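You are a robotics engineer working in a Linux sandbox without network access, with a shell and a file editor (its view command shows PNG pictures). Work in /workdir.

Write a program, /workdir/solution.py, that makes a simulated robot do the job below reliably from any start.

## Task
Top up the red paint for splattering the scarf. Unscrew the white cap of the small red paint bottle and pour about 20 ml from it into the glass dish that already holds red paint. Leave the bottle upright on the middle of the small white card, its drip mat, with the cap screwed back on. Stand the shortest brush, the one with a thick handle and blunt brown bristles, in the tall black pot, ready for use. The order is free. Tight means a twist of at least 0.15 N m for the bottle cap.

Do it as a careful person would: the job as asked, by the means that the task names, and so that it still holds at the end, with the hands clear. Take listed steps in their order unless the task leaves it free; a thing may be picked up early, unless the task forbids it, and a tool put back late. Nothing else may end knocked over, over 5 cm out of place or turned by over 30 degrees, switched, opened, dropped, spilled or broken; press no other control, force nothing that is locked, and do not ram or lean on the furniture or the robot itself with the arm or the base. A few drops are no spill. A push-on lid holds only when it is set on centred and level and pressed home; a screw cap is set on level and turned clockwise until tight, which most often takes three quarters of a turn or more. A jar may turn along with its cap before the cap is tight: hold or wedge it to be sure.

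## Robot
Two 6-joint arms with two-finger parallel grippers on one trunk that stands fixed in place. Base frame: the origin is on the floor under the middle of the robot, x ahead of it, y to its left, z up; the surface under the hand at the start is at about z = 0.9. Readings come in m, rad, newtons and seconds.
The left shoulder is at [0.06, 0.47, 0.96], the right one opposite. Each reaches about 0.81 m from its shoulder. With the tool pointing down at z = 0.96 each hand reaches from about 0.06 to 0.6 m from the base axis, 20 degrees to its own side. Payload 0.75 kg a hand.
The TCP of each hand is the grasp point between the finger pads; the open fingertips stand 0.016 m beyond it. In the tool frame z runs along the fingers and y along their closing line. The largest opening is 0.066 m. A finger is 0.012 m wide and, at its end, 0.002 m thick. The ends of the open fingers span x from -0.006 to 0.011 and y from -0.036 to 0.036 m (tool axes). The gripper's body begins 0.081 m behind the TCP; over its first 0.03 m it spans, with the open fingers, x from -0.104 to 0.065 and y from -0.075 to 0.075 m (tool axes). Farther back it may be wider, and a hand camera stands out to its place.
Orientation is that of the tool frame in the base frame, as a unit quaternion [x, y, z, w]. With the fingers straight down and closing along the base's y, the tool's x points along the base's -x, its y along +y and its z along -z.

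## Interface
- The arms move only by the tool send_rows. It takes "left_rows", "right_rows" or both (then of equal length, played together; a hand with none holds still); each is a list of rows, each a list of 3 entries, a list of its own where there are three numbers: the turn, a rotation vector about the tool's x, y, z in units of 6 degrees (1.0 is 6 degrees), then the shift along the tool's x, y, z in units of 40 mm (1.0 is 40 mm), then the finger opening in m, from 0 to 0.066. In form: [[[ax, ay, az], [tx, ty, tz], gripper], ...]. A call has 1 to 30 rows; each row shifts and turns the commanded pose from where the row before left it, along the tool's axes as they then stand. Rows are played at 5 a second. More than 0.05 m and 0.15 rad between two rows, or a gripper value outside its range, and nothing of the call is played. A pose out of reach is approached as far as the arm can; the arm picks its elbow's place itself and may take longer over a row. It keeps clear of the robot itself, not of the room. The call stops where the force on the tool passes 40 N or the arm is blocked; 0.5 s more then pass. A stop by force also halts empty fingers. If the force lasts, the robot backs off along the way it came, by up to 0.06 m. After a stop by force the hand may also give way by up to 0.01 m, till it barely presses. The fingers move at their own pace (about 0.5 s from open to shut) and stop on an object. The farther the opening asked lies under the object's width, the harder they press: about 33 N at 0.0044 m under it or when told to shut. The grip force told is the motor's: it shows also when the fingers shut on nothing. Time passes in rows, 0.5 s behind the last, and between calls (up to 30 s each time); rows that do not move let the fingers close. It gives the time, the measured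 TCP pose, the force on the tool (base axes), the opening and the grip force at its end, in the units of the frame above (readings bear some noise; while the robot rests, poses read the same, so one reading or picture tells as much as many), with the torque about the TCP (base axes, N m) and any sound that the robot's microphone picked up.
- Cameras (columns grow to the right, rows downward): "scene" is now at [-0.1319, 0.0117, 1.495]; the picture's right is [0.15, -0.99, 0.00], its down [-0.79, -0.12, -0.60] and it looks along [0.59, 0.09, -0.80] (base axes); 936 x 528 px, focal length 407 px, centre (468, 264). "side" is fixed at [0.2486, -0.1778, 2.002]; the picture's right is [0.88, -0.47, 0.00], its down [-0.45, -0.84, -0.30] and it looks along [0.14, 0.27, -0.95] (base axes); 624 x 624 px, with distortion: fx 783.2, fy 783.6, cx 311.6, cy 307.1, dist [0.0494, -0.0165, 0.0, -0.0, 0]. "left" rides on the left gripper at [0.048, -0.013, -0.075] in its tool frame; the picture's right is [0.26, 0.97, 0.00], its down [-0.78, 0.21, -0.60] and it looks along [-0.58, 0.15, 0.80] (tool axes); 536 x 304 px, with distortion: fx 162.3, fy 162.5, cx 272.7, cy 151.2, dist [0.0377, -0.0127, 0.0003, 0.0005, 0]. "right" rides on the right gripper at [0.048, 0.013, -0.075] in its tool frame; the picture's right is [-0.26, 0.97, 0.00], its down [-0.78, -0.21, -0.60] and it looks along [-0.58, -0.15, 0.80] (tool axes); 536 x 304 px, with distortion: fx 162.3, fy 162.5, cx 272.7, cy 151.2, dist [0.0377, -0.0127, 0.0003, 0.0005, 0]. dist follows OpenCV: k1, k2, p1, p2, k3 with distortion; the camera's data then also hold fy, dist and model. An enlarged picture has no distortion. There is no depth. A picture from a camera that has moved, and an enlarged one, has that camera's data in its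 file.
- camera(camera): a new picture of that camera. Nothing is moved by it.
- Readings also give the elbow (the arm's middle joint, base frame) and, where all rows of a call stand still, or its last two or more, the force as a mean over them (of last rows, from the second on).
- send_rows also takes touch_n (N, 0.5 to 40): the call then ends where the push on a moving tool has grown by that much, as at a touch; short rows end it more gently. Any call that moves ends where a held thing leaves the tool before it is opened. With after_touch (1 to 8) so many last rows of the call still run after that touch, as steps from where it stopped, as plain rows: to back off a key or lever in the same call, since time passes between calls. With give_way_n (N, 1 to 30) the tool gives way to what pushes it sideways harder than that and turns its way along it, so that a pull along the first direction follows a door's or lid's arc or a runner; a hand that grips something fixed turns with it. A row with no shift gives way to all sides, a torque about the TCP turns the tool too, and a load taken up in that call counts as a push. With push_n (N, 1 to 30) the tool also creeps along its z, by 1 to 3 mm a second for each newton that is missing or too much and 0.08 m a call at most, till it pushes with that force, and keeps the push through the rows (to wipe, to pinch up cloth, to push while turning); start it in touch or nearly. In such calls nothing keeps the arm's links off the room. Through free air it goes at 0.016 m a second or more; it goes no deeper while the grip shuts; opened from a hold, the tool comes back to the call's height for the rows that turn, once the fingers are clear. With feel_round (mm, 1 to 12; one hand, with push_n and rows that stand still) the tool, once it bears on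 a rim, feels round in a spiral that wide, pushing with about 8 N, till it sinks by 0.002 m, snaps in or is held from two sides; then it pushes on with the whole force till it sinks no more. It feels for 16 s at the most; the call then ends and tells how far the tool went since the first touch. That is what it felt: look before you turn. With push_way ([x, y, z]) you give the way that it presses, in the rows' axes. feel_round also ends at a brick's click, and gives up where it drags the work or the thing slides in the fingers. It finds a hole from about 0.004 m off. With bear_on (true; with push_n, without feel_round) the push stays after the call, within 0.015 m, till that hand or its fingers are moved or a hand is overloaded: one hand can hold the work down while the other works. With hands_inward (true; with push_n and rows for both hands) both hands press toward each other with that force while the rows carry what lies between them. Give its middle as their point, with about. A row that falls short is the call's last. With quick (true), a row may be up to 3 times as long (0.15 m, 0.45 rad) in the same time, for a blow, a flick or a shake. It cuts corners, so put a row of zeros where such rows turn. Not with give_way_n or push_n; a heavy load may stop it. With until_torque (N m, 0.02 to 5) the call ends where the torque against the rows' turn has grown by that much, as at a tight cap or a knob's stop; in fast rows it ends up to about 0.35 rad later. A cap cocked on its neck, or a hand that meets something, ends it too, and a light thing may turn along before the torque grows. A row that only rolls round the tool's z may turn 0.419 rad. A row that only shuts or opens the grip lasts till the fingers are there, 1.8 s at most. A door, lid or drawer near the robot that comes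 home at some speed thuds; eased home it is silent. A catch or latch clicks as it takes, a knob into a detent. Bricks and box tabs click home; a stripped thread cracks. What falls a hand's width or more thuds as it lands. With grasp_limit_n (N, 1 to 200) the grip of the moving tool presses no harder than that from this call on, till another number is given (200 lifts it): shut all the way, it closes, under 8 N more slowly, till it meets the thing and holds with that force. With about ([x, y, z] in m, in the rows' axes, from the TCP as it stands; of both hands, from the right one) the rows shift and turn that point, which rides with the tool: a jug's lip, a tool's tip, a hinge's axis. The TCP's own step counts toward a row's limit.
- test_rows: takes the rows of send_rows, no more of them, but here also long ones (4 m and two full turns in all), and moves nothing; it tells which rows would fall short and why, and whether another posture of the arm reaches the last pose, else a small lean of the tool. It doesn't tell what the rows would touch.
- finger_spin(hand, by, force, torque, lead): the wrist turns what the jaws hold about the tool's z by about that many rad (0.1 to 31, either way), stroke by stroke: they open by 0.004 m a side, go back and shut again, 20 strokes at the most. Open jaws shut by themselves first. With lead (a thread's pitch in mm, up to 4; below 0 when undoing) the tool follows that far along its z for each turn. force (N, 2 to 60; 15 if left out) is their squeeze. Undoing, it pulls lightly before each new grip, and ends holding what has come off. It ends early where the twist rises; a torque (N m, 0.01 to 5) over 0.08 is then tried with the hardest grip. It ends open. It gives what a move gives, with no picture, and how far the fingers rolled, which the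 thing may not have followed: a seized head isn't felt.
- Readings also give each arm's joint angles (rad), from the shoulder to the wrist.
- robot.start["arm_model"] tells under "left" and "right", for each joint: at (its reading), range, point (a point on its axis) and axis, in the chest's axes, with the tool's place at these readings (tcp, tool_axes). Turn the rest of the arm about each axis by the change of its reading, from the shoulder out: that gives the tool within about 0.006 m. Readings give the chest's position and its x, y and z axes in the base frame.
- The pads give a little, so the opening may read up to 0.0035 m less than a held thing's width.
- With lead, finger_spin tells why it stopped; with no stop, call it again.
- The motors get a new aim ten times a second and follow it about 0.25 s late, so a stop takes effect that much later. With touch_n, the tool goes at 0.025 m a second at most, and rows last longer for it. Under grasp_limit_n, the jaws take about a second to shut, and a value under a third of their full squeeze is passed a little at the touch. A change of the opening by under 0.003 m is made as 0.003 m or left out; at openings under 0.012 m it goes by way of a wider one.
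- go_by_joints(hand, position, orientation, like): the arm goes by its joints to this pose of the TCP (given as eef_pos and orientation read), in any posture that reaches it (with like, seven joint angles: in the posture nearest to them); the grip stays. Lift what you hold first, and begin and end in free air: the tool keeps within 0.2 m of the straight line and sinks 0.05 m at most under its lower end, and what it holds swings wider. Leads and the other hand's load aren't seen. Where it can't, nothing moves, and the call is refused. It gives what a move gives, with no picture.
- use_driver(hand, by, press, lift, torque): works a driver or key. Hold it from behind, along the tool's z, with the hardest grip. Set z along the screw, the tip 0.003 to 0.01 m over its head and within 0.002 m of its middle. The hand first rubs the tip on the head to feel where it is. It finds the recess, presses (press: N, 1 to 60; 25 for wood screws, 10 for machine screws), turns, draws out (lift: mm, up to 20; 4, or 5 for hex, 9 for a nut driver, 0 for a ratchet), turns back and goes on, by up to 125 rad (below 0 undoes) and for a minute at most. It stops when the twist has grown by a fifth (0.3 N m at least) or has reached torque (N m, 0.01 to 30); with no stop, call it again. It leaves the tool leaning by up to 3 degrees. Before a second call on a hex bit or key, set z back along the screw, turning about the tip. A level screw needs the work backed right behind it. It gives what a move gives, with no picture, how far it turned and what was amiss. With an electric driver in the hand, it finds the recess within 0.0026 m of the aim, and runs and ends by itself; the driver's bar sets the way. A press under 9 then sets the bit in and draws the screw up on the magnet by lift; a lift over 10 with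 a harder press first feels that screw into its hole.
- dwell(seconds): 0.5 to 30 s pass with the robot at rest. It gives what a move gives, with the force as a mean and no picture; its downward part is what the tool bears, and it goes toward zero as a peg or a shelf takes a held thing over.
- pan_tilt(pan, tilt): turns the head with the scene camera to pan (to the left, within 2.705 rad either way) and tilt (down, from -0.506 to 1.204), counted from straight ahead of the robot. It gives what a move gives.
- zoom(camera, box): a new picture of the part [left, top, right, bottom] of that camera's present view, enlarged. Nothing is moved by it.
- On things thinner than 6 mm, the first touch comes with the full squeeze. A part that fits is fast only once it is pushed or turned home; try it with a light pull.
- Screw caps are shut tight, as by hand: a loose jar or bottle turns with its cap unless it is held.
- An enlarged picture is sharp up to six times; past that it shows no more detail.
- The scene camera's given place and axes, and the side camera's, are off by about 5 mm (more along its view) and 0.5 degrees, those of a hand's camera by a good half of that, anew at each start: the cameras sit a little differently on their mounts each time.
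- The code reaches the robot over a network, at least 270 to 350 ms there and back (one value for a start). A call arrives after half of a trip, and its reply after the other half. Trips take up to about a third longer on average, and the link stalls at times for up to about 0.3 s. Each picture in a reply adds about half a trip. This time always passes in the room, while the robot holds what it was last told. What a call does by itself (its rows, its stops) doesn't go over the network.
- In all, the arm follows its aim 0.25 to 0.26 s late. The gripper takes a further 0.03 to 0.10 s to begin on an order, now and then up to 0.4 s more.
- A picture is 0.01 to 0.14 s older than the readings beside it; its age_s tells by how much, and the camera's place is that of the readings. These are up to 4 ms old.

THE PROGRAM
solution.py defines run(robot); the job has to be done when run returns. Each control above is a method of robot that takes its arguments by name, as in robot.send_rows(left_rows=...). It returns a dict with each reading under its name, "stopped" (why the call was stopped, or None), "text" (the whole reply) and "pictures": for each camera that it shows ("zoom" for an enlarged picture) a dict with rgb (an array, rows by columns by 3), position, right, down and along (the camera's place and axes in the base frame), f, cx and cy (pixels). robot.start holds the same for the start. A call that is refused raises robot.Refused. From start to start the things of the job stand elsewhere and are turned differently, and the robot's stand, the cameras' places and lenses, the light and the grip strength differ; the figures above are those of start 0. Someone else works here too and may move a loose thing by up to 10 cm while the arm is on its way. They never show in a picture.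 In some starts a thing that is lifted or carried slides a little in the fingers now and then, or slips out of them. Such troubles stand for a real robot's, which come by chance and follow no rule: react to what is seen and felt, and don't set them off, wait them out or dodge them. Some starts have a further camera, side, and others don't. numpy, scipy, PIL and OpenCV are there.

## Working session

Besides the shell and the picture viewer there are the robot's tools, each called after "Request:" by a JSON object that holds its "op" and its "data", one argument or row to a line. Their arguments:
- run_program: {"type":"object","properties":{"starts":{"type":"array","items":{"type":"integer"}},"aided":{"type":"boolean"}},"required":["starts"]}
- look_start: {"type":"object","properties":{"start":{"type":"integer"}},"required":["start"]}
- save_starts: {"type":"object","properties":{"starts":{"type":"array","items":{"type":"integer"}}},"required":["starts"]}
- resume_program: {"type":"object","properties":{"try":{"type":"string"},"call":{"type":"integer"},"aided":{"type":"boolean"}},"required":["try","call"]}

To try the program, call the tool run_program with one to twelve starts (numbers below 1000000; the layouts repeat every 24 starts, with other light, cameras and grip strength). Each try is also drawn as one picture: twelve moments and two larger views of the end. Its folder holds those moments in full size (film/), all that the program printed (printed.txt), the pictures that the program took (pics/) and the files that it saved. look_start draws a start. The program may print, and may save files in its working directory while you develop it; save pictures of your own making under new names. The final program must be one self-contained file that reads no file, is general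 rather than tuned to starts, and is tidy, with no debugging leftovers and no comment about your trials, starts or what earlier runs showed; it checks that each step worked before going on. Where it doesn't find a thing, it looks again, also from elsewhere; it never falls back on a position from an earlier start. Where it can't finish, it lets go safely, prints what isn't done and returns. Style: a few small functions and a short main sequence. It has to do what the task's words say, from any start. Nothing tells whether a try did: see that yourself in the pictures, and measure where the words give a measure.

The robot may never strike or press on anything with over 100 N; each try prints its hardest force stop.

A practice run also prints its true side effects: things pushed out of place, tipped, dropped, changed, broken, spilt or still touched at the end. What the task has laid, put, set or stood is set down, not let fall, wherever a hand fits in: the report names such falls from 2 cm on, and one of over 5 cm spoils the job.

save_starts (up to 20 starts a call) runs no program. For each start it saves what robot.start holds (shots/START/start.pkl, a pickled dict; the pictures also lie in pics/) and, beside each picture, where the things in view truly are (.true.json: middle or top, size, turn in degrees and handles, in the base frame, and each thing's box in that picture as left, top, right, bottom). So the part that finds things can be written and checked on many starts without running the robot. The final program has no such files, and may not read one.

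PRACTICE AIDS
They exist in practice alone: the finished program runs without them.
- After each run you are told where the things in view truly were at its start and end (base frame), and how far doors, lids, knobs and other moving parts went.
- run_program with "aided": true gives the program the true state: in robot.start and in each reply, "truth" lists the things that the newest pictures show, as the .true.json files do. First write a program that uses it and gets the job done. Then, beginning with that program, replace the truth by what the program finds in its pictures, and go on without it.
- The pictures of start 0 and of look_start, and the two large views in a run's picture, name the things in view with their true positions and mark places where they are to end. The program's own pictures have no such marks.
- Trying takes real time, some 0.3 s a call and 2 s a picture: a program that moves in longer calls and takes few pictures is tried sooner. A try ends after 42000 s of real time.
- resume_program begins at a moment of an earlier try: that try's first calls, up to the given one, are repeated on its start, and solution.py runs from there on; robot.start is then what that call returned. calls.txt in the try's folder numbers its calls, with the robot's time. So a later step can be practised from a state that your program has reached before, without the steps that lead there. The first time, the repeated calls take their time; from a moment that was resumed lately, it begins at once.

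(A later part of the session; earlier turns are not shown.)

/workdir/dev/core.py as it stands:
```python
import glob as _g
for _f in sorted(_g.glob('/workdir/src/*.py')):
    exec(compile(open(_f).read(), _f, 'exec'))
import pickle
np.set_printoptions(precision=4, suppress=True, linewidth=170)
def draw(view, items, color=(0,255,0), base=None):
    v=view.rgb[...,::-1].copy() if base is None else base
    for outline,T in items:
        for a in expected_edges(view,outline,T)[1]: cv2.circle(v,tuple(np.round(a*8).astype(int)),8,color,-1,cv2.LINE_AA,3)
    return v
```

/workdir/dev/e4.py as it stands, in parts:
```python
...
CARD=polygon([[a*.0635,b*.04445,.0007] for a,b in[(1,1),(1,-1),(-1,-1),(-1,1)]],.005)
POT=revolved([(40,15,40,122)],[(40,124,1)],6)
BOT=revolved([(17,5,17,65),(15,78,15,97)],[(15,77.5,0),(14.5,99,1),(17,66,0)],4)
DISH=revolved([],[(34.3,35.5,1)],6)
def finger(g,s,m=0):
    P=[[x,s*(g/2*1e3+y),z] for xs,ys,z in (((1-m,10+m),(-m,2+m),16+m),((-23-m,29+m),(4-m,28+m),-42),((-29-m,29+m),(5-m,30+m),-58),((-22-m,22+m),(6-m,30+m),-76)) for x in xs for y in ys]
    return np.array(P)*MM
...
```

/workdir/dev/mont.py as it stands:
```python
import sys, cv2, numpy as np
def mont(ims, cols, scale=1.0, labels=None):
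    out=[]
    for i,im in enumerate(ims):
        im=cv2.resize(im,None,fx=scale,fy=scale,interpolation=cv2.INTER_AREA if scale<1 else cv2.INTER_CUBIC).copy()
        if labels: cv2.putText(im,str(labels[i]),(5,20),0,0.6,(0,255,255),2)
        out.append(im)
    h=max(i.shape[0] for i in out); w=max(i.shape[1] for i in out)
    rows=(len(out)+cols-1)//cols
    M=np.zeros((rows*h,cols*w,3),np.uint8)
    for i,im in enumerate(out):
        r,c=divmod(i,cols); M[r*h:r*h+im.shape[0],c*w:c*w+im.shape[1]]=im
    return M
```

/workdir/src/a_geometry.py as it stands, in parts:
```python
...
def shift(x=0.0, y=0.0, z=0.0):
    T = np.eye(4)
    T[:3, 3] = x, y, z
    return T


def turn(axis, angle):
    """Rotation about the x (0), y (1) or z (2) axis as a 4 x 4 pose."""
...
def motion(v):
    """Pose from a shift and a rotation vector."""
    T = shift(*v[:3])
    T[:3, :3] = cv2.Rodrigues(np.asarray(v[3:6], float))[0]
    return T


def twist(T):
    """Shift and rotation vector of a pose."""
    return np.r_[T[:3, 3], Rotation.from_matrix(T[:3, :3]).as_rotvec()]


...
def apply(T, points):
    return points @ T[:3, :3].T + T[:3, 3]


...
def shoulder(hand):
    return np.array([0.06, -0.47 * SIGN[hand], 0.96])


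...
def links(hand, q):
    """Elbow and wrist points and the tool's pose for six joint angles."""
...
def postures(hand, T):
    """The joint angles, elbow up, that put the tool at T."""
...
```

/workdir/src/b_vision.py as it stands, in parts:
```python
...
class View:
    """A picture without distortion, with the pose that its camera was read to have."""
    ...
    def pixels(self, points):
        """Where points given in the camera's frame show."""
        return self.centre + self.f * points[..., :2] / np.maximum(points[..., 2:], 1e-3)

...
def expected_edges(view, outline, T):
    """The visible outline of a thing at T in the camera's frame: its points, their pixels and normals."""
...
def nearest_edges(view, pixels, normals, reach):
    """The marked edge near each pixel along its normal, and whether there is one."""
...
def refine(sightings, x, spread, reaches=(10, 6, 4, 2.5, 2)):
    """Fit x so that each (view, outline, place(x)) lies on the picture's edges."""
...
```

```bash
cd /workdir; sed -i 's/^POT=.*/POT=revolved([(37.9,20,39.8,120)],[(39.9,124.1,1)],6)/; s/^BOT=.*/BOT=revolved([(17.2,5,17.2,65),(15.4,79,15.4,96)],[(15.3,76.9,0),(15.1,98.1,1),(17,65.6,0),(16.1,1,0)],4)/; s/^DISH=.*/DISH=revolved([],[(34.2,35.5,1)],6)/' dev/e4.py
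cat > dev/e6.py <<'E'
from e4 import *
out=pickle.load(open('dev/camfit.pkl','rb'))
def loads(h,q):
    # gravity torque proxies about each joint
    e,w,T=links(h,q); S=shoulder(h)
    masses=[((S+e)/2,.8),((e+w)/2,.7),(apply(T,np.array([-.01,0,-.115])),.8)]
    tq=np.zeros(6)
    for j in range(1,6):
        d=np.zeros(6); d[j]=1e-4; e2,w2,T2=links(h,q+d)
        m2=[(S+e2)/2,(e2+w2)/2,apply(T2,np.array([-.01,0,-.115]))]
        tq[j]=-sum(9.81*m*(b[2]-a[2])/1e-4 for (a,m),b in zip(masses,m2))
    return tq
res={}
for s in (1,4,5,9,10,11,14,17,19,21,22):
    L=pickle.load(open(f'runs/007_start{s}/log.pkl','rb')); T=L['T']
    P={n:shift(*T[n]['centre'][:2],.9)@turn(2,T[n]['yaw']*DEG) for n in L['zoom']}
    P['paint bottle']=shift(*T['paint bottle']['centre'][:2],.948)@turn(1,.013)@shift(z=-.0473)
    for h in ('left','right'):
        items=[]
        for l,o in zip(L['hand'],out[s]):
            if o['h']!=h: continue
            v=View(l['pic']); v.blockers=[ConvexHull(apply(inv(o['mount']),finger(.066,k,2))).equations for k in(1,-1)]
            sh=[('blank gift card',CARD),('brush pot',POT),('paint bottle',BOT),('red paint dish',DISH)]
            S=[(v,ol,(lambda n:lambda x:inv(o['true']@motion(x))@P[n])(n)) for n,ol in sh]
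            x=refine(S,np.zeros(6),np.r_[[.02]*3,[.1]*3],(3,2,2)); C=o['true']@motion(x)
            # information
            Js=[]
            for n,ol in sh:
                pts,pix,nor=expected_edges(v,ol,inv(C)@P[n])
                if not len(pts): continue
                e,ok=nearest_edges(v,pix,nor,3); ok&=np.linalg.norm(e-pix,axis=1)<1.5
                Js.append(np.stack([((v.pixels(apply(inv(C@motion(d))@P[n],pts))-pix)*nor).sum(1)/1e-5 for d in np.eye(6)*1e-5],1)[ok])
            J=np.vstack(Js); cov=np.linalg.inv(J.T@J/9+np.eye(6))+np.diag([.0005]*3+[.001]*3)**2
            items.append(dict(q=o['q'],read=o['read'],C=C,W=np.linalg.cholesky(np.linalg.inv(cov)).T,tq=loads(h,o['q']),mount=o['mount'],sd=np.sqrt(np.diag(cov))))
        res[s,h]=items
pickle.dump(res,open('dev/camfit2.pkl','wb'))
E
python3 dev/e6.py; cat > dev/e7.py <<'E'
from core import *
from scipy.optimize import least_squares
res=pickle.load(open('dev/camfit2.pkl','rb'))
def pred(h,it,x):
    q=it['q']; dq=x[:6]+it['tq']*x[12:18]
    return motion(np.r_[x[18:21],x[21:24]]*1)@links(h,q+dq)[2]@inv(links(h,q)[2])@it['read']@motion(x[6:12])
for name,fl,bs in (('offsets',1e-6,1e-6),('+flex',1,1e-6),('+base',1,1)):
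  sp=np.r_[[.03]*6,[.004]*3,[.006]*3,np.array([1e-6,.004,.006,.02,.02,1e-6])*fl,np.array([.005]*3+[.01]*3)*bs]
  allr=[];X=[];ch=[]
  for (s,h),items in res.items():
    f=lambda z:np.concatenate([it['W']@twist(inv(it['C'])@pred(h,it,z*sp)) for it in items]+[z])
    r=least_squares(f,np.zeros(24),loss='soft_l1',f_scale=2); x=r.x*sp; X.append(x); ch.append(np.median(abs(r.fun[:-24])))
    for it in items:
        if it['sd'][:3].max()<.0015: allr.append(twist(inv(it['C']@inv(it['mount']))@pred(h,it,x)@inv(it['mount'])))
    if name=='offsets': print(s,h,(x[:6]/DEG).round(1),(x[6:9]*1e3).round(1),(x[9:12]/DEG).round(2),round(ch[-1],2))
  allr=np.array(allr); X=np.array(X); k=np.r_[[1e3]*3,[1/DEG]*3]
  print(name,len(allr),'chi',np.mean(ch),'rms',allr.std(0)*k,'med',np.median(abs(allr),0)*k)
  print('  mean dq',X[:,:6].mean(0)/DEG,'sd',X[:,:6].std(0)/DEG); print('  flex mean',X[:,12:18].mean(0),'sd',X[:,12:18].std(0)); print('  mount sd',X[:,6:12].std(0)*k,'mean',X[:,6:12].mean(0)*k)
E
python3 dev/e7.py
```

```text
1 left [ 1.4 -0.1  0.1 -2.  -2.2 -4.6] [-1.  -1.9  0.5] [-0.03  0.1   0.23] 0.97
1 right [ 0.7  0.7 -0.6 -2.6  1.2 -2.4] [-0.7 -0.9 -2. ] [-0.31 -0.01 -0.1 ] 0.6
4 left [-0.3 -0.4  0.1  1.8 -0.4  3.1] [ 1.  -1.9 -1. ] [ 0.13 -0.13 -0.23] 0.82
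4 right [ 1.1  0.3 -0.  -2.3 -1.6  1.6] [1.2 1.5 1.4] [-0.14 -0.05  0.02] 0.81
5 left [-1.3  0.4 -0.9  2.1  2.9 -1.9] [ 2.7  2.3 -5.5] [ 0.23 -0.15 -0.05] 0.5
5 right [ 1.1  0.2  0.1 -2.3 -1.   0.9] [ 2.7 -0.9 -3.4] [-0.2  -0.3  -0.17] 0.68
9 left [-1.   0.1  0.2  2.2  0.8 -4.1] [1.2 1.4 0.6] [-0.06 -0.04  0.08] 0.37
9 right [ 1.3  0.   0.4 -3.  -1.4  1.8] [-2.3 -1.9 -1.8] [-0.26  0.08  0.16] 0.64
10 left [-0.9 -0.2  0.2  1.5  1.6 -0.4] [-1.4  1.6  3.7] [-0.22 -0.16 -0.08] 0.53
10 right [ 0.6  0.   0.2 -1.5 -0.  -1. ] [-0.9  2.4  2.9] [-0.05 -0.17 -0.16] 0.7
11 left [-0.5  0.1 -0.1  1.4  0.3  4.2] [0.9 0.  0.5] [-0.18  0.04 -0.11] 0.26
11 right [-0.8  0.4 -0.4  2.2  0.3  0.2] [-0.1 -0.7  4.9] [-0.21  0.15  0.13] 0.59
14 left [ 0.7  0.3 -0.1 -1.1 -1.4 -2.6] [ 0.1 -0.2 -2.3] [ 0.07 -0.18 -0.03] 0.53
14 right [-0.5 -1.3  1.9  2.9 -3.2  3.5] [4.2 3.6 0.7] [-0.25 -0.16 -0.02] 0.93
17 left [ 1.3 -0.4  0.5 -1.9 -2.1 -0.8] [-2.1  1.4 -1.3] [-0.24 -0.37 -0.18] 0.77
17 right [-0.8 -0.7  0.9  3.2 -1.5  2. ] [-3.6  0.8  5. ] [-0.06 -0.01  0.1 ] 0.82
19 left [ 0.7  0.1 -0.3 -1.8  0.2  4.3] [1.5 1.7 1.7] [-0.17  0.18 -0.01] 0.38
19 right [-0.2 -0.1  0.5  1.8 -1.3  3.3] [ 2.3 -1.2 -2.5] [-0.13 -0.01  0.07] 0.8
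21 left [-0.6  0.  -0.3  1.8  0.   1.9] [ 0.4  0.1 -8.7] [ 0.08 -0.08 -0.14] 0.26
21 right [ 1.2  0.9 -0.8 -3.7  1.  -0.6] [-0.5 -1.3 -0.6] [ 0.22  0.02 -0.02] 0.78
22 left [-0.2  0.3 -0.6 -0.2  1.8 -1.9] [-1.8 -1.9  5.2] [0.15 0.02 0.11] 0.63
22 right [ 0.7 -0.6  0.7 -0.2 -2.7 -2.8] [ 1.8 -0.6 -3.3] [-0.05 -0.06 -0.18] 1.33
offsets 13 chi 0.6680767968669102 rms [1.376  1.2436 1.6859 0.2223 0.2353 0.1963] med [0.8771 0.8808 0.6639 0.1931 0.2278 0.0878]
  mean dq [ 0.1637 -0.0007  0.079  -0.0728 -0.3996  0.1558] sd [0.8631 0.4582 0.5981 2.1332 1.5447 2.6067]
  flex mean [ 0.  0.  0.  0. -0. -0.] sd [0. 0. 0. 0. 0. 0.]
  mount sd [1.8625 1.5844 3.3916 0.1596 0.133  0.1238] mean [ 0.2599  0.1517 -0.2466 -0.0763 -0.0589 -0.0268]
+flex 13 chi 0.6133622432498709 rms [1.0973 0.9671 1.5881 0.2127 0.2443 0.1893] med [0.6393 0.4326 0.6304 0.1052 0.2105 0.0662]
  mean dq [ 0.1763 -0.2311  0.4367 -0.0892 -0.4557  0.17  ] sd [0.8662 0.8444 1.2988 2.1277 1.545  2.6206]
  flex mean [-0.      0.0004 -0.0012  0.0017  0.0009 -0.    ] sd [0.     0.001  0.0038 0.0075 0.0081 0.    ]
  mount sd [1.8402 1.9003 3.2266 0.1476 0.1364 0.1287] mean [ 0.1812 -0.0315  0.033  -0.0841 -0.0476 -0.0174]
+base 13 chi 0.3793284840093669 rms [0.7121 0.6027 1.58   0.3318 0.2011 0.1305] med [0.3374 0.3482 0.2163 0.0432 0.0862 0.0589]
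  mean dq [-0.0579  0.1263  0.0159 -0.0383 -0.4007  0.027 ] sd [0.7146 0.3335 0.3794 2.1132 1.503  2.5713]
  flex mean [-0.      0.     -0.0006 -0.0006  0.0011 -0.    ] sd [0.     0.0005 0.0015 0.0045 0.006  0.    ]
  mount sd [1.731  1.7209 3.0202 0.1236 0.1067 0.1141] mean [-0.0703 -0.031  -0.066  -0.0883 -0.0171  0.0021]
```

```bash
cd /workdir; cat > dev/e7.py <<'E'
from core import *
from scipy.optimize import least_squares
res=pickle.load(open('dev/camfit2.pkl','rb'))
def pred(h,it,x):
    q=it['q']; dq=x[:6]+it['tq']*x[12:18]; B=shift(*shoulder(h))
    return B@motion(x[18:24])@inv(B)@links(h,q+dq)[2]@inv(links(h,q)[2])@it['read']@motion(x[6:12])
for name,fl,bt,br in (('base t',1e-6,1,1e-6),('base r',1e-6,1e-6,1),('base',1e-6,1,1),('all',1,1,1)):
  sp=np.r_[[.02,.01,.01,.04,.03,.05],[.002,.002,.003],[.004]*3,np.array([1e-6,.004,.006,.02,.02,1e-6])*fl,[.005*bt]*3,.01*br,.01*br,1e-9]
  allr=[];X=[];ch=[]
  for (s,h),items in res.items():
    f=lambda z:np.concatenate([it['W']@twist(inv(it['C'])@pred(h,it,z*sp)) for it in items]+[z])
    r=least_squares(f,np.zeros(24),loss='soft_l1',f_scale=2); x=r.x*sp; X.append(x); ch.append(np.median(abs(r.fun[:-24])))
    if name=='base' and s<15: print(s,h,(x[:6]/DEG).round(1),(x[18:21]*1e3).round(1),(x[21:23]/DEG).round(2),round(ch[-1],2))
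  X=np.array(X); k=np.r_[[1e3]*3,[1/DEG]*3]
  print(name,'chi',np.mean(ch),'base sd',X[:,18:].std(0)*k,X[:,18:].mean(0)*k, 'dq sd',X[:,:6].std(0)/DEG)
  if name=='base': print(np.corrcoef(X[:,:6].T).round(1))
E
python3 dev/e7.py
```

```text
base t chi 0.4404840135584728 base sd [4.953  1.9193 1.9851 0.     0.     0.    ] [-2.7504  1.0596 -0.6758  0.      0.      0.    ] dq sd [0.7072 0.2422 0.262  2.1349 1.5294 2.6635]
base r chi 0.5956748211412145 base sd [0.     0.     0.     0.3373 0.3072 0.    ] [-0.     -0.      0.     -0.1179 -0.1908  0.    ] dq sd [0.855  0.4559 0.5448 2.1279 1.5298 2.6543]
1 left [ 1.  -0.7 -0.4 -2.2 -2.  -5.1] [-6.1 -2.1 -5.9] [0.39 0.4 ] 0.58
1 right [ 0.8  0.5  0.1 -2.4  1.2 -2.2] [ 4.2  0.4 -0.6] [-0.07 -0.56] 0.4
4 left [-0.3 -0.  -0.5  1.7 -0.4  3.1] [-2.3  2.1 -3.4] [-0.36  0.1 ] 0.39
4 right [ 0.7  0.4 -0.3 -2.2 -1.5  1.3] [-4.7  2.5 -1.8] [ 0.03 -0.07] 0.42
5 left [-0.9 -0.2 -0.5  2.2  3.  -1.7] [ 6.1  0.3 -2.2] [0.01 0.11] 0.35
5 right [ 0.6  0.2  0.  -2.3 -1.1  0.8] [-5.1  2.5  1.4] [-0.39 -0.12] 0.35
9 left [-0.7  0.1  0.4  2.4  0.8 -3.7] [4.1 2.8 2.7] [ 0.3  -0.44] 0.35
9 right [ 0.8  0.2  0.  -3.  -1.4  1.5] [-5.2  2.8 -1.7] [-0.17 -0.06] 0.31
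10 left [-0.5  0.3  0.2  1.5  1.6 -0.1] [4.2 3.1 0.2] [-0.39 -0.34] 0.41
10 right [ 0.4  0.2  0.7 -1.3 -0.2 -0.9] [1.5 2.  1.7] [-0.24 -0.71] 0.41
11 left [-0.5  0.2 -0.2  1.4  0.3  4.2] [-0.1  0.3 -0.9] [-0.09 -0.03] 0.23
11 right [-0.8  0.3 -0.2  2.2  0.2  0.4] [0.1 1.  0.6] [-0.16 -0.29] 0.51
14 left [ 0.3  0.2 -0.2 -1.  -1.5 -2.9] [-5.6 -2.1 -1.9] [ 0.14 -0.35] 0.29
14 right [-1.2 -0.2  0.2  2.9 -2.7  3.1] [-10.2  -0.   -0.3] [-0.09 -0.13] 0.21
base chi 0.3851256614140421 base sd [4.9567 1.7152 1.798  0.2425 0.2495 0.    ] [-2.3312  0.8792 -0.8115 -0.1124 -0.137  -0.    ] dq sd [0.714  0.2543 0.2906 2.1137 1.5297 2.6289]
[[ 1.   0.1 -0.1 -1.  -0.1 -0.3]
 [ 0.1  1.   0.3 -0.1  0.2  0.2]
 [-0.1  0.3  1.   0.1 -0.1 -0.1]
 [-1.  -0.1  0.1  1.   0.1  0.3]
 [-0.1  0.2 -0.1  0.1  1.  -0.1]
 [-0.3  0.2 -0.1  0.3 -0.1  1. ]]
all chi 0.37262062931721546 base sd [4.8281 1.7703 1.8548 0.2609 0.2443 0.    ] [-2.3012  1.0629 -0.8755 -0.0664 -0.11    0.    ] dq sd [0.7132 0.2097 0.1311 2.1179 1.4875 2.6371]
```

```bash
cd /workdir; cat > dev/e7.py <<'E'
from core import *
from scipy.optimize import least_squares
res=pickle.load(open('dev/camfit2.pkl','rb'))
def pred(h,it,x,lam):
    q=it['q']; dq=x[:6]+it['tq']*x[12:18]; B=shift(*shoulder(h))
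    A=links(h,q+dq)[2]; A0=links(h,q+dq*[1,1,1,0,0,0])[2]; A[:3,3]=lam*A[:3,3]+(1-lam)*A0[:3,3]
    return B@motion(x[18:24])@inv(B)@A@inv(links(h,q)[2])@it['read']@motion(x[6:12])
for lam,bt in ((0,1e-6),(.5,1e-6),(1,1e-6),(0,1),(.5,1),(1,1)):
  sp=np.r_[[.02,.01,.01,.04,.03,.05],[.002,.002,.003],[.004]*3,[1e-9]*6,[.005*bt]*3,[1e-9]*3]
  allr=[];X=[];ch=[];cost=[]
  for (s,h),items in res.items():
    f=lambda z:np.concatenate([it['W']@twist(inv(it['C'])@pred(h,it,z*sp,lam)) for it in items]+[z])
    r=least_squares(f,np.zeros(24),loss='soft_l1',f_scale=2); x=r.x*sp; X.append(x); ch.append(np.median(abs(r.fun[:-24]))); cost.append(r.cost)
  X=np.array(X); k=np.r_[[1e3]*3,[1/DEG]*3]
  print(lam,bt,'chi',np.mean(ch).round(3),np.median(cost).round(1),'base sd',(X[:,18:].std(0)*k)[:3],(X[:,18:].mean(0)*k)[:3], 'dq sd',X[:,:6].std(0)/DEG)
E
python3 dev/e7.py
```

```text
0 1e-06 chi 1.013 87.0 base sd [0. 0. 0.] [-0. -0. -0.] dq sd [0.5944 0.6402 0.6666 2.6501 1.624  2.7503]
0.5 1e-06 chi 0.717 49.4 base sd [0. 0. 0.] [-0. -0.  0.] dq sd [0.7732 0.3238 0.3225 2.4648 1.6673 2.6738]
1 1e-06 chi 0.679 44.1 base sd [0. 0. 0.] [-0. -0. -0.] dq sd [0.8611 0.3929 0.5246 2.1306 1.514  2.6739]
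0 1 chi 0.823 68.4 base sd [6.8989 5.0411 3.9238] [-2.9832  0.3941  0.1836] dq sd [0.9966 0.6407 0.6324 2.6769 1.6288 2.6237]
0.5 1 chi 0.549 29.7 base sd [4.7371 2.596  2.6889] [-2.8651  0.8456 -0.119 ] dq sd [0.8663 0.332  0.305  2.4628 1.6468 2.613 ]
1 1 chi 0.44 28.5 base sd [4.953  1.9193 1.9851] [-2.7504  1.0596 -0.6758] dq sd [0.7072 0.2422 0.262  2.1349 1.5294 2.6635]
```

```bash
cd /workdir; cat > dev/e8.py <<'E'
from core import *
D=[]
for s in (0,1,4,5,9,10,11,14,17,19,21,22):
    L=pickle.load(open(f'runs/007_start{s}/log.pkl','rb')); prev={}
    for l in L['hand']:
        h=l['h']; T=shift(*l['want'][0]); T[:3,:3]=l['want'][1]; q=np.delete(l['r'][h+'_joint angles'],2)
        qw=min(postures(h,T),key=lambda a:abs(a-q).sum())
        if h in prev:
            e,w,Tt=links(h,qw); S=shoulder(h); ax=turn(2,SIGN[h]*qw[0])[:3,0]
            D.append((s,q-qw,np.sign(qw-prev[h]),[(e-S)@ax,(w-e)@ax,(Tt[:3,3]-w)@ax],qw))
        prev[h]=q
dq=np.array([d[1] for d in D]); sg=np.array([d[2] for d in D]); lev=np.array([d[3] for d in D]); st=np.array([d[0] for d in D])
for j in range(6):
    A=np.c_[sg[:,j],lev,np.ones(len(dq))]; c=np.linalg.lstsq(A,dq[:,j],rcond=None)[0]; r=dq[:,j]-A@c
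    print(j,'fric,levers,const',c,'raw sd',dq[:,j].std().round(4),'res',r.std().round(4),'per start fric',[round(float((dq[st==s,j]-(A[:,1:]@c[1:])[st==s])@sg[st==s,j]/(st==s).sum()),4) for s in (0,1,4,5,9)])
E
python3 dev/e8.py
```

```text
0 fric,levers,const [-0.0024  0.0033 -0.0105  0.0018  0.0026] raw sd 0.0027 res 0.0014 per start fric [-0.0021, -0.0024, -0.0024, -0.0016, -0.0022]
1 fric,levers,const [-0.0158  0.0542  0.0772 -0.0034 -0.008 ] raw sd 0.015 res 0.0054 per start fric [-0.0157, -0.0161, -0.0156, -0.0156, -0.0114]
2 fric,levers,const [-0.006   0.0017  0.0848 -0.0034 -0.0191] raw sd 0.0072 res 0.0043 per start fric [-0.0052, -0.0063, -0.0054, -0.0059, -0.0058]
3 fric,levers,const [-0.0036  0.0012  0.0029  0.0088 -0.0021] raw sd 0.0053 res 0.0039 per start fric [-0.0034, -0.0032, -0.0052, -0.0031, -0.0034]
4 fric,levers,const [-0.0027  0.0001 -0.0365  0.02    0.0106] raw sd 0.0049 res 0.004 per start fric [-0.0011, -0.0014, -0.0031, -0.0039, -0.0033]
5 fric,levers,const [-0.0035 -0.0006 -0.0182  0.006   0.0042] raw sd 0.0055 res 0.0043 per start fric [-0.001, -0.0046, -0.0057, -0.0034, -0.0035]
```

```bash
cd /workdir; ls; ls src dev; cat src/a_geometry.py; cat src/b_vision.py; cat dev/core.py
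```

```text
dev
pics
runs
shots
solution.py
src
start0
dev:
__pycache__
camfit.pkl
camfit2.pkl
core.py
e1.py
e2.py
e3.py
e4.py
e5.py
e6.py
e7.py
e8.py
efit.py
lib0.py
m.png
m0.png
m1.png
mont.py

src:
a_geometry.py
b_vision.py
import cv2
import numpy as np
from scipy.spatial import ConvexHull
from scipy.spatial.transform import Rotation

# ---------------------------------------------------------------- geometry

MM = 0.001
DEG = np.pi / 180
TABLE = 0.9
UP = np.array([0.0, 0.0, 1.0])


def unit(v):
    return v / np.linalg.norm(v, axis=-1, keepdims=True)


def shift(x=0.0, y=0.0, z=0.0):
    T = np.eye(4)
    T[:3, 3] = x, y, z
    return T


def turn(axis, angle):
    """Rotation about the x (0), y (1) or z (2) axis as a 4 x 4 pose."""
    T, i, j = np.eye(4), (axis + 1) % 3, (axis + 2) % 3
    T[i, i] = T[j, j] = np.cos(angle)
    T[j, i] = np.sin(angle)
    T[i, j] = -T[j, i]
    return T


def motion(v):
    """Pose from a shift and a rotation vector."""
    T = shift(*v[:3])
    T[:3, :3] = cv2.Rodrigues(np.asarray(v[3:6], float))[0]
    return T


def twist(T):
    """Shift and rotation vector of a pose."""
    return np.r_[T[:3, 3], Rotation.from_matrix(T[:3, :3]).as_rotvec()]


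def inv(T):
    out = np.eye(4)
    out[:3, :3] = T[:3, :3].T
    out[:3, 3] = -T[:3, 3] @ T[:3, :3]
    return out


def apply(T, points):
    return points @ T[:3, :3].T + T[:3, 3]


def angle_between(a, b):
    return np.arccos(np.clip(unit(a) @ unit(b), -1, 1))


def between(A, B, step, turn_step):
    """Poses on the straight way from A (left out) to B."""
    v = twist(inv(A) @ B)
    n = int(max(1, np.ceil(np.linalg.norm(v[:3]) / step), np.ceil(np.linalg.norm(v[3:]) / turn_step)))
    return [A @ motion(v * (i + 1) / n) for i in range(n)]


# ---------------------------------------------------------------- kinematics

SIGN = {"left": -1, "right": 1}
UPPER_ARM, FOREARM, HAND, ELBOW_OFFSET = 0.3059, 0.3, 0.1998, 0.1966
JOINT_LOW = np.array([-3.054, -1.815, 0.035, -3.054, -1.833, -3.054])
JOINT_HIGH = np.array([3.054, 1.222, 3.106, 3.054, 2.199, 3.054])
LINK_TO_TOOL = turn(1, np.pi / 2)


def shoulder(hand):
    return np.array([0.06, -0.47 * SIGN[hand], 0.96])


def tool_pose(point, heading, pitch, roll=0.0):
    """TCP at the point, the fingers pointing along the heading and down by the pitch."""
    return shift(*point) @ turn(2, heading) @ turn(1, pitch) @ turn(0, roll) @ LINK_TO_TOOL


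def bearing(hand, point):
    d = point[:2] - shoulder(hand)[:2]
    return np.arctan2(d[1], d[0])


def links(hand, q):
    """Elbow and wrist points and the tool's pose for six joint angles."""
    s = SIGN[hand]
    base = shift(*shoulder(hand)) @ turn(2, s * q[0])
    elbow = base @ turn(1, q[1] + ELBOW_OFFSET) @ shift(z=UPPER_ARM)
    wrist = elbow @ turn(1, q[2] - ELBOW_OFFSET - np.pi / 2) @ shift(FOREARM)
    tool = wrist @ turn(0, s * q[3]) @ turn(1, q[4]) @ turn(0, s * q[5]) @ shift(HAND) @ LINK_TO_TOOL
    return elbow[:3, 3], wrist[:3, 3], tool


def postures(hand, T):
    """The joint angles, elbow up, that put the tool at T."""
    w = T[:3, 3] - HAND * T[:3, 2] - shoulder(hand)
    d = np.linalg.norm(w)
    if not 0.1 < d < UPPER_ARM + FOREARM:
        return []
    yaw, lean = np.arctan2(w[1], w[0]), np.arctan2(np.hypot(w[0], w[1]), w[2])
    upper = lean - np.arccos((UPPER_ARM**2 + d * d - FOREARM**2) / (2 * UPPER_ARM * d)) - ELBOW_OFFSET
    fore = lean + np.arccos((FOREARM**2 + d * d - UPPER_ARM**2) / (2 * FOREARM * d))
    W = (turn(2, yaw) @ turn(1, fore - np.pi / 2)).T @ T @ LINK_TO_TOOL.T
    s, bend = SIGN[hand], np.arccos(np.clip(W[0, 0], -1, 1))
    found = [np.array([s * yaw, upper, fore - upper, s * np.arctan2(f * W[1, 0], -f * W[2, 0]), f * bend,
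                       s * np.arctan2(f * W[0, 1], f * W[0, 2])]) for f in (1, -1)]
    return [q for q in found if (q > JOINT_LOW).all() and (q < JOINT_HIGH).all()]


# ---------------------------------------------------------------- pictures

class View:
    """A picture without distortion, with the pose that its camera was read to have."""

    def __init__(self, picture):
        rgb, self.f = picture["rgb"], picture["f"]
        self.centre = np.array([picture["cx"], picture["cy"]]) - 0.5
        if "dist" in picture:
            lens = np.array([[self.f, 0, self.centre[0]], [0, picture["fy"], self.centre[1]], [0, 0, 1]])
            self.f, self.centre = 2 * self.f, 2 * self.centre
            ideal = np.array([[self.f, 0, self.centre[0]], [0, self.f, self.centre[1]], [0, 0, 1]])
            size = 2 * rgb.shape[1], 2 * rgb.shape[0]
            maps = cv2.initUndistortRectifyMap(lens, picture["dist"], None, ideal, size, cv2.CV_32FC1)
            rgb = cv2.remap(rgb, *maps, cv2.INTER_CUBIC, borderMode=cv2.BORDER_REPLICATE)
        self.rgb = rgb
        self.size = np.array(rgb.shape[1::-1])
        self.lab = cv2.GaussianBlur(cv2.cvtColor(rgb, cv2.COLOR_RGB2LAB).astype(np.float32), (0, 0), 1.1)
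        u, _, v = np.linalg.svd(np.stack([picture["right"], picture["down"], picture["along"]], 1))
        self.read = shift(*picture["position"])
        self.read[:3, :3] = u @ v
        self.pose = self.read
        self.blockers = []

    def pixels(self, points):
        """Where points given in the camera's frame show."""
        return self.centre + self.f * points[..., :2] / np.maximum(points[..., 2:], 1e-3)

    def project(self, points):
        return self.pixels(apply(inv(self.pose), points))

    def inside(self, pixels, border=4):
        return ((pixels > border) & (pixels < self.size - 1 - border)).all(-1)

    def hidden(self, points):
        """Which points, given in the camera's frame, lie behind one of the convex blockers."""
        out = np.zeros(len(points), bool)
        for planes in self.blockers:
            slope = points @ planes[:, :3].T
            cut = -planes[:, 3] / np.where(abs(slope) < 1e-9, 1e-9, slope)
            enter = np.where(slope < 0, cut, 0).max(1)
            leave = np.where(slope >= 0, cut, 1).min(1)
            out |= enter < np.minimum(leave, 1)
        return out


def sample(image, pixels):
    """The image's values at an array of pixels of any shape."""
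    flat = pixels.reshape(-1, 2).astype(np.float32)
    padded = np.resize(flat, (-(-len(flat) // 1024), 1024, 2))
    values = cv2.remap(image, padded, None, cv2.INTER_LINEAR, borderMode=cv2.BORDER_REPLICATE)
    return values.reshape(-1, *image.shape[2:])[:len(flat)].reshape(*pixels.shape[:-1], *image.shape[2:])


# ---------------------------------------------------------------- outlines and their fit to edges

def segment(a, b, gap):
    """Points along an edge, each with the edge's direction."""
    a, b = np.array(a, float), np.array(b, float)
    t = np.linspace(0.05, 0.95, max(3, int(np.linalg.norm(b - a) / gap)))[:, None]
    return np.hstack([a + (b - a) * t, np.tile(unit(b - a), (len(t), 1))])


def polygon(corners, gap):
    edges = np.vstack([segment(a, b, gap) for a, b in zip(corners, np.roll(corners, 1, 0))])
    return lambda eye: edges


def revolved(walls, rings, gap):
    """Outline of a body of revolution about z, in mm.

    A wall is (r0, z0, r1, z1). A ring is (r, z, face): its near half always shows, and its far half
    from above where face is 1 or from below where it is -1.
    """
    def outline(eye):
        eye, parts = eye / MM, []
        towards, distance = np.arctan2(eye[1], eye[0]), max(np.hypot(eye[0], eye[1]), 1e-6)
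        for r0, z0, r1, z1 in walls:
            grazing = (r0 + (r1 - r0) / (z1 - z0) * (eye[2] - z0)) / distance
            if abs(grazing) < 0.95:
                for a in towards + np.arccos(grazing) * np.array([1, -1]):
                    c, s = np.cos(a), np.sin(a)
                    parts.append(segment([r0 * c, r0 * s, z0], [r1 * c, r1 * s, z1], gap))
        for r, z, face in rings:
            a = np.arange(0, 2 * np.pi, gap / r)
            a = a[(distance * np.cos(a - towards) > r) | (face * (eye[2] - z) > 0)]
            parts.append(np.stack([r * np.cos(a), r * np.sin(a), z + 0 * a, -np.sin(a), np.cos(a), 0 * a], 1))
        return np.vstack(parts) * [MM, MM, MM, 1, 1, 1]
    return outline


def expected_edges(view, outline, T):
    """The visible outline of a thing at T in the camera's frame: its points, their pixels and normals."""
    edges = outline(inv(T)[:3, 3])
    points = apply(T, edges[:, :3])
    pixels = view.pixels(points)
    along = view.pixels(points + 1e-4 * edges[:, 3:] @ T[:3, :3].T) - pixels + 1e-12
    keep = (points[:, 2] > 0.02) & view.inside(pixels) & ~view.hidden(points)
    return edges[keep, :3], pixels[keep], unit(along[keep])[:, ::-1] * [1, -1]


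def contrast(view, pixels, normals):
    return np.linalg.norm(sample(view.lab, pixels + normals) - sample(view.lab, pixels - normals), axis=-1) / 2


def best_overlay(view, pixels, normals, reach, roll):
    """The pixels shifted by up to reach and turned by up to roll so that they lie on the most edges."""
    gradient = np.dstack([cv2.Sobel(view.lab, -1, 1, 0), cv2.Sobel(view.lab, -1, 0, 1)]) / 8
    steps = np.arange(-int(reach / 2), int(reach / 2) + 1) * 2
    moves = np.stack(np.meshgrid(steps, steps), -1).reshape(-1, 1, 2)
    few = slice(None, None, 1 + len(pixels) // 120)
    middle, best = pixels.mean(0), (-1, pixels)
    turns = int(roll * np.linalg.norm(pixels - middle, axis=1).max() / 4)
    for angle in np.linspace(-roll, roll, 2 * turns + 1) if turns else [0]:
        turned = (pixels - middle) @ turn(2, angle)[:2, :2].T + middle
        at = np.clip(np.round(turned[few] + moves).astype(int), 0, view.size - 1)
        g = gradient[at[..., 1], at[..., 0]]
        across = np.linalg.norm(g[..., :3] * normals[few, :1] + g[..., 3:] * normals[few, 1:], axis=-1)
        score = (across / (across + 4)).mean(1)
        if score.max() > best[0]:
            best = score.max(), turned + moves[score.argmax()]
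    return best[1]


def nearest_edges(view, pixels, normals, reach):
    """The marked edge near each pixel along its normal, and whether there is one."""
    steps = np.arange(-reach - 1, reach + 1.01, 0.5)
    line = sample(view.lab, pixels[:, None] + steps[:, None] * normals[:, None])
    g, steps = np.linalg.norm(line[:, 2:] - line[:, :-2], axis=-1), steps[2:-2]
    a, b, c = g[:, :-2], g[:, 1:-1], g[:, 2:]
    merit = ((b >= a) & (b >= c) & (b > 1.5)) * np.sqrt(b) * np.exp(-(steps / reach) ** 2)
    pick = np.arange(len(g)), merit.argmax(1)
    a, b, c = a[pick], b[pick], c[pick]
    offset = steps[pick[1]] + np.clip(0.25 * (a - c) / np.minimum(a - 2 * b + c, -1e-6), -0.25, 0.25)
    return pixels + offset[:, None] * normals, merit[pick] > 0


def solve(matches, x, spread, noise):
    """Robust least squares: a match is (view, place, points, pixels, normals), x has a prior around zero."""
    def misses(x):
        return np.concatenate([((view.pixels(apply(place(x), points)) - pixels) * normals).sum(1)
                               for view, place, points, pixels, normals in matches])
    r = misses(x)
    J = np.stack([(misses(x + 1e-3 * s) - r) / 1e-3 for s in np.diag(spread)], 1) / noise
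    r, z, dz = r / noise, x / spread, np.zeros(len(x))
    for _ in range(8):
        weighted = J.T / (1 + (r + J @ dz) ** 2) / 4
        dz = -np.linalg.solve(weighted @ J + np.eye(len(x)), weighted @ r + z)
    return x + dz * spread


def overlay_matches(sightings, x, reach, roll=0.0):
    """Matches that pull the sightings of one view, as a whole, to where they fit the picture best."""
    view = sightings[0][0]
    found = [expected_edges(view, outline, place(x)) for _, outline, place in sightings]
    pixels, normals = (np.vstack([f[k] for f in found]) for k in (1, 2))
    if len(pixels) < 10:
        return []
    moved = np.split(best_overlay(view, pixels, normals, reach, roll), np.cumsum([len(f[0]) for f in found]))
    return [(view, s[2], f[0], m, f[2]) for s, f, m in zip(sightings, found, moved)]


def refine(sightings, x, spread, reaches=(10, 6, 4, 2.5, 2)):
    """Fit x so that each (view, outline, place(x)) lies on the picture's edges."""
    for reach in reaches:
        matches = []
        for view, outline, place in sightings:
            points, pixels, normals = expected_edges(view, outline, place(x))
            if len(points):
                edges, ok = nearest_edges(view, pixels, normals, reach)
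                matches.append((view, place, points[ok], edges[ok], normals[ok]))
        if matches:
            x = solve(matches, x, spread, reach / 4)
    return x


def support(sightings, x):
    """The share of the expected outline that lies on edges."""
    hits = [np.zeros(20, bool)[:0]]
    for view, outline, place in sightings:
        _, pixels, normals = expected_edges(view, outline, place(x))
        if len(pixels):
            edges, ok = nearest_edges(view, pixels, normals, 3)
            hits.append(ok & (np.linalg.norm(edges - pixels, axis=1) < 1.5))
    hits = np.concatenate(hits)
    return hits.sum() / max(len(hits), 30)


import glob as _g
for _f in sorted(_g.glob('/workdir/src/*.py')):
    exec(compile(open(_f).read(), _f, 'exec'))
import pickle
np.set_printoptions(precision=4, suppress=True, linewidth=170)
def draw(view, items, color=(0,255,0), base=None):
    v=view.rgb[...,::-1].copy() if base is None else base
    for outline,T in items:
        for a in expected_edges(view,outline,T)[1]: cv2.circle(v,tuple(np.round(a*8).astype(int)),8,color,-1,cv2.LINE_AA,3)
    return v
```

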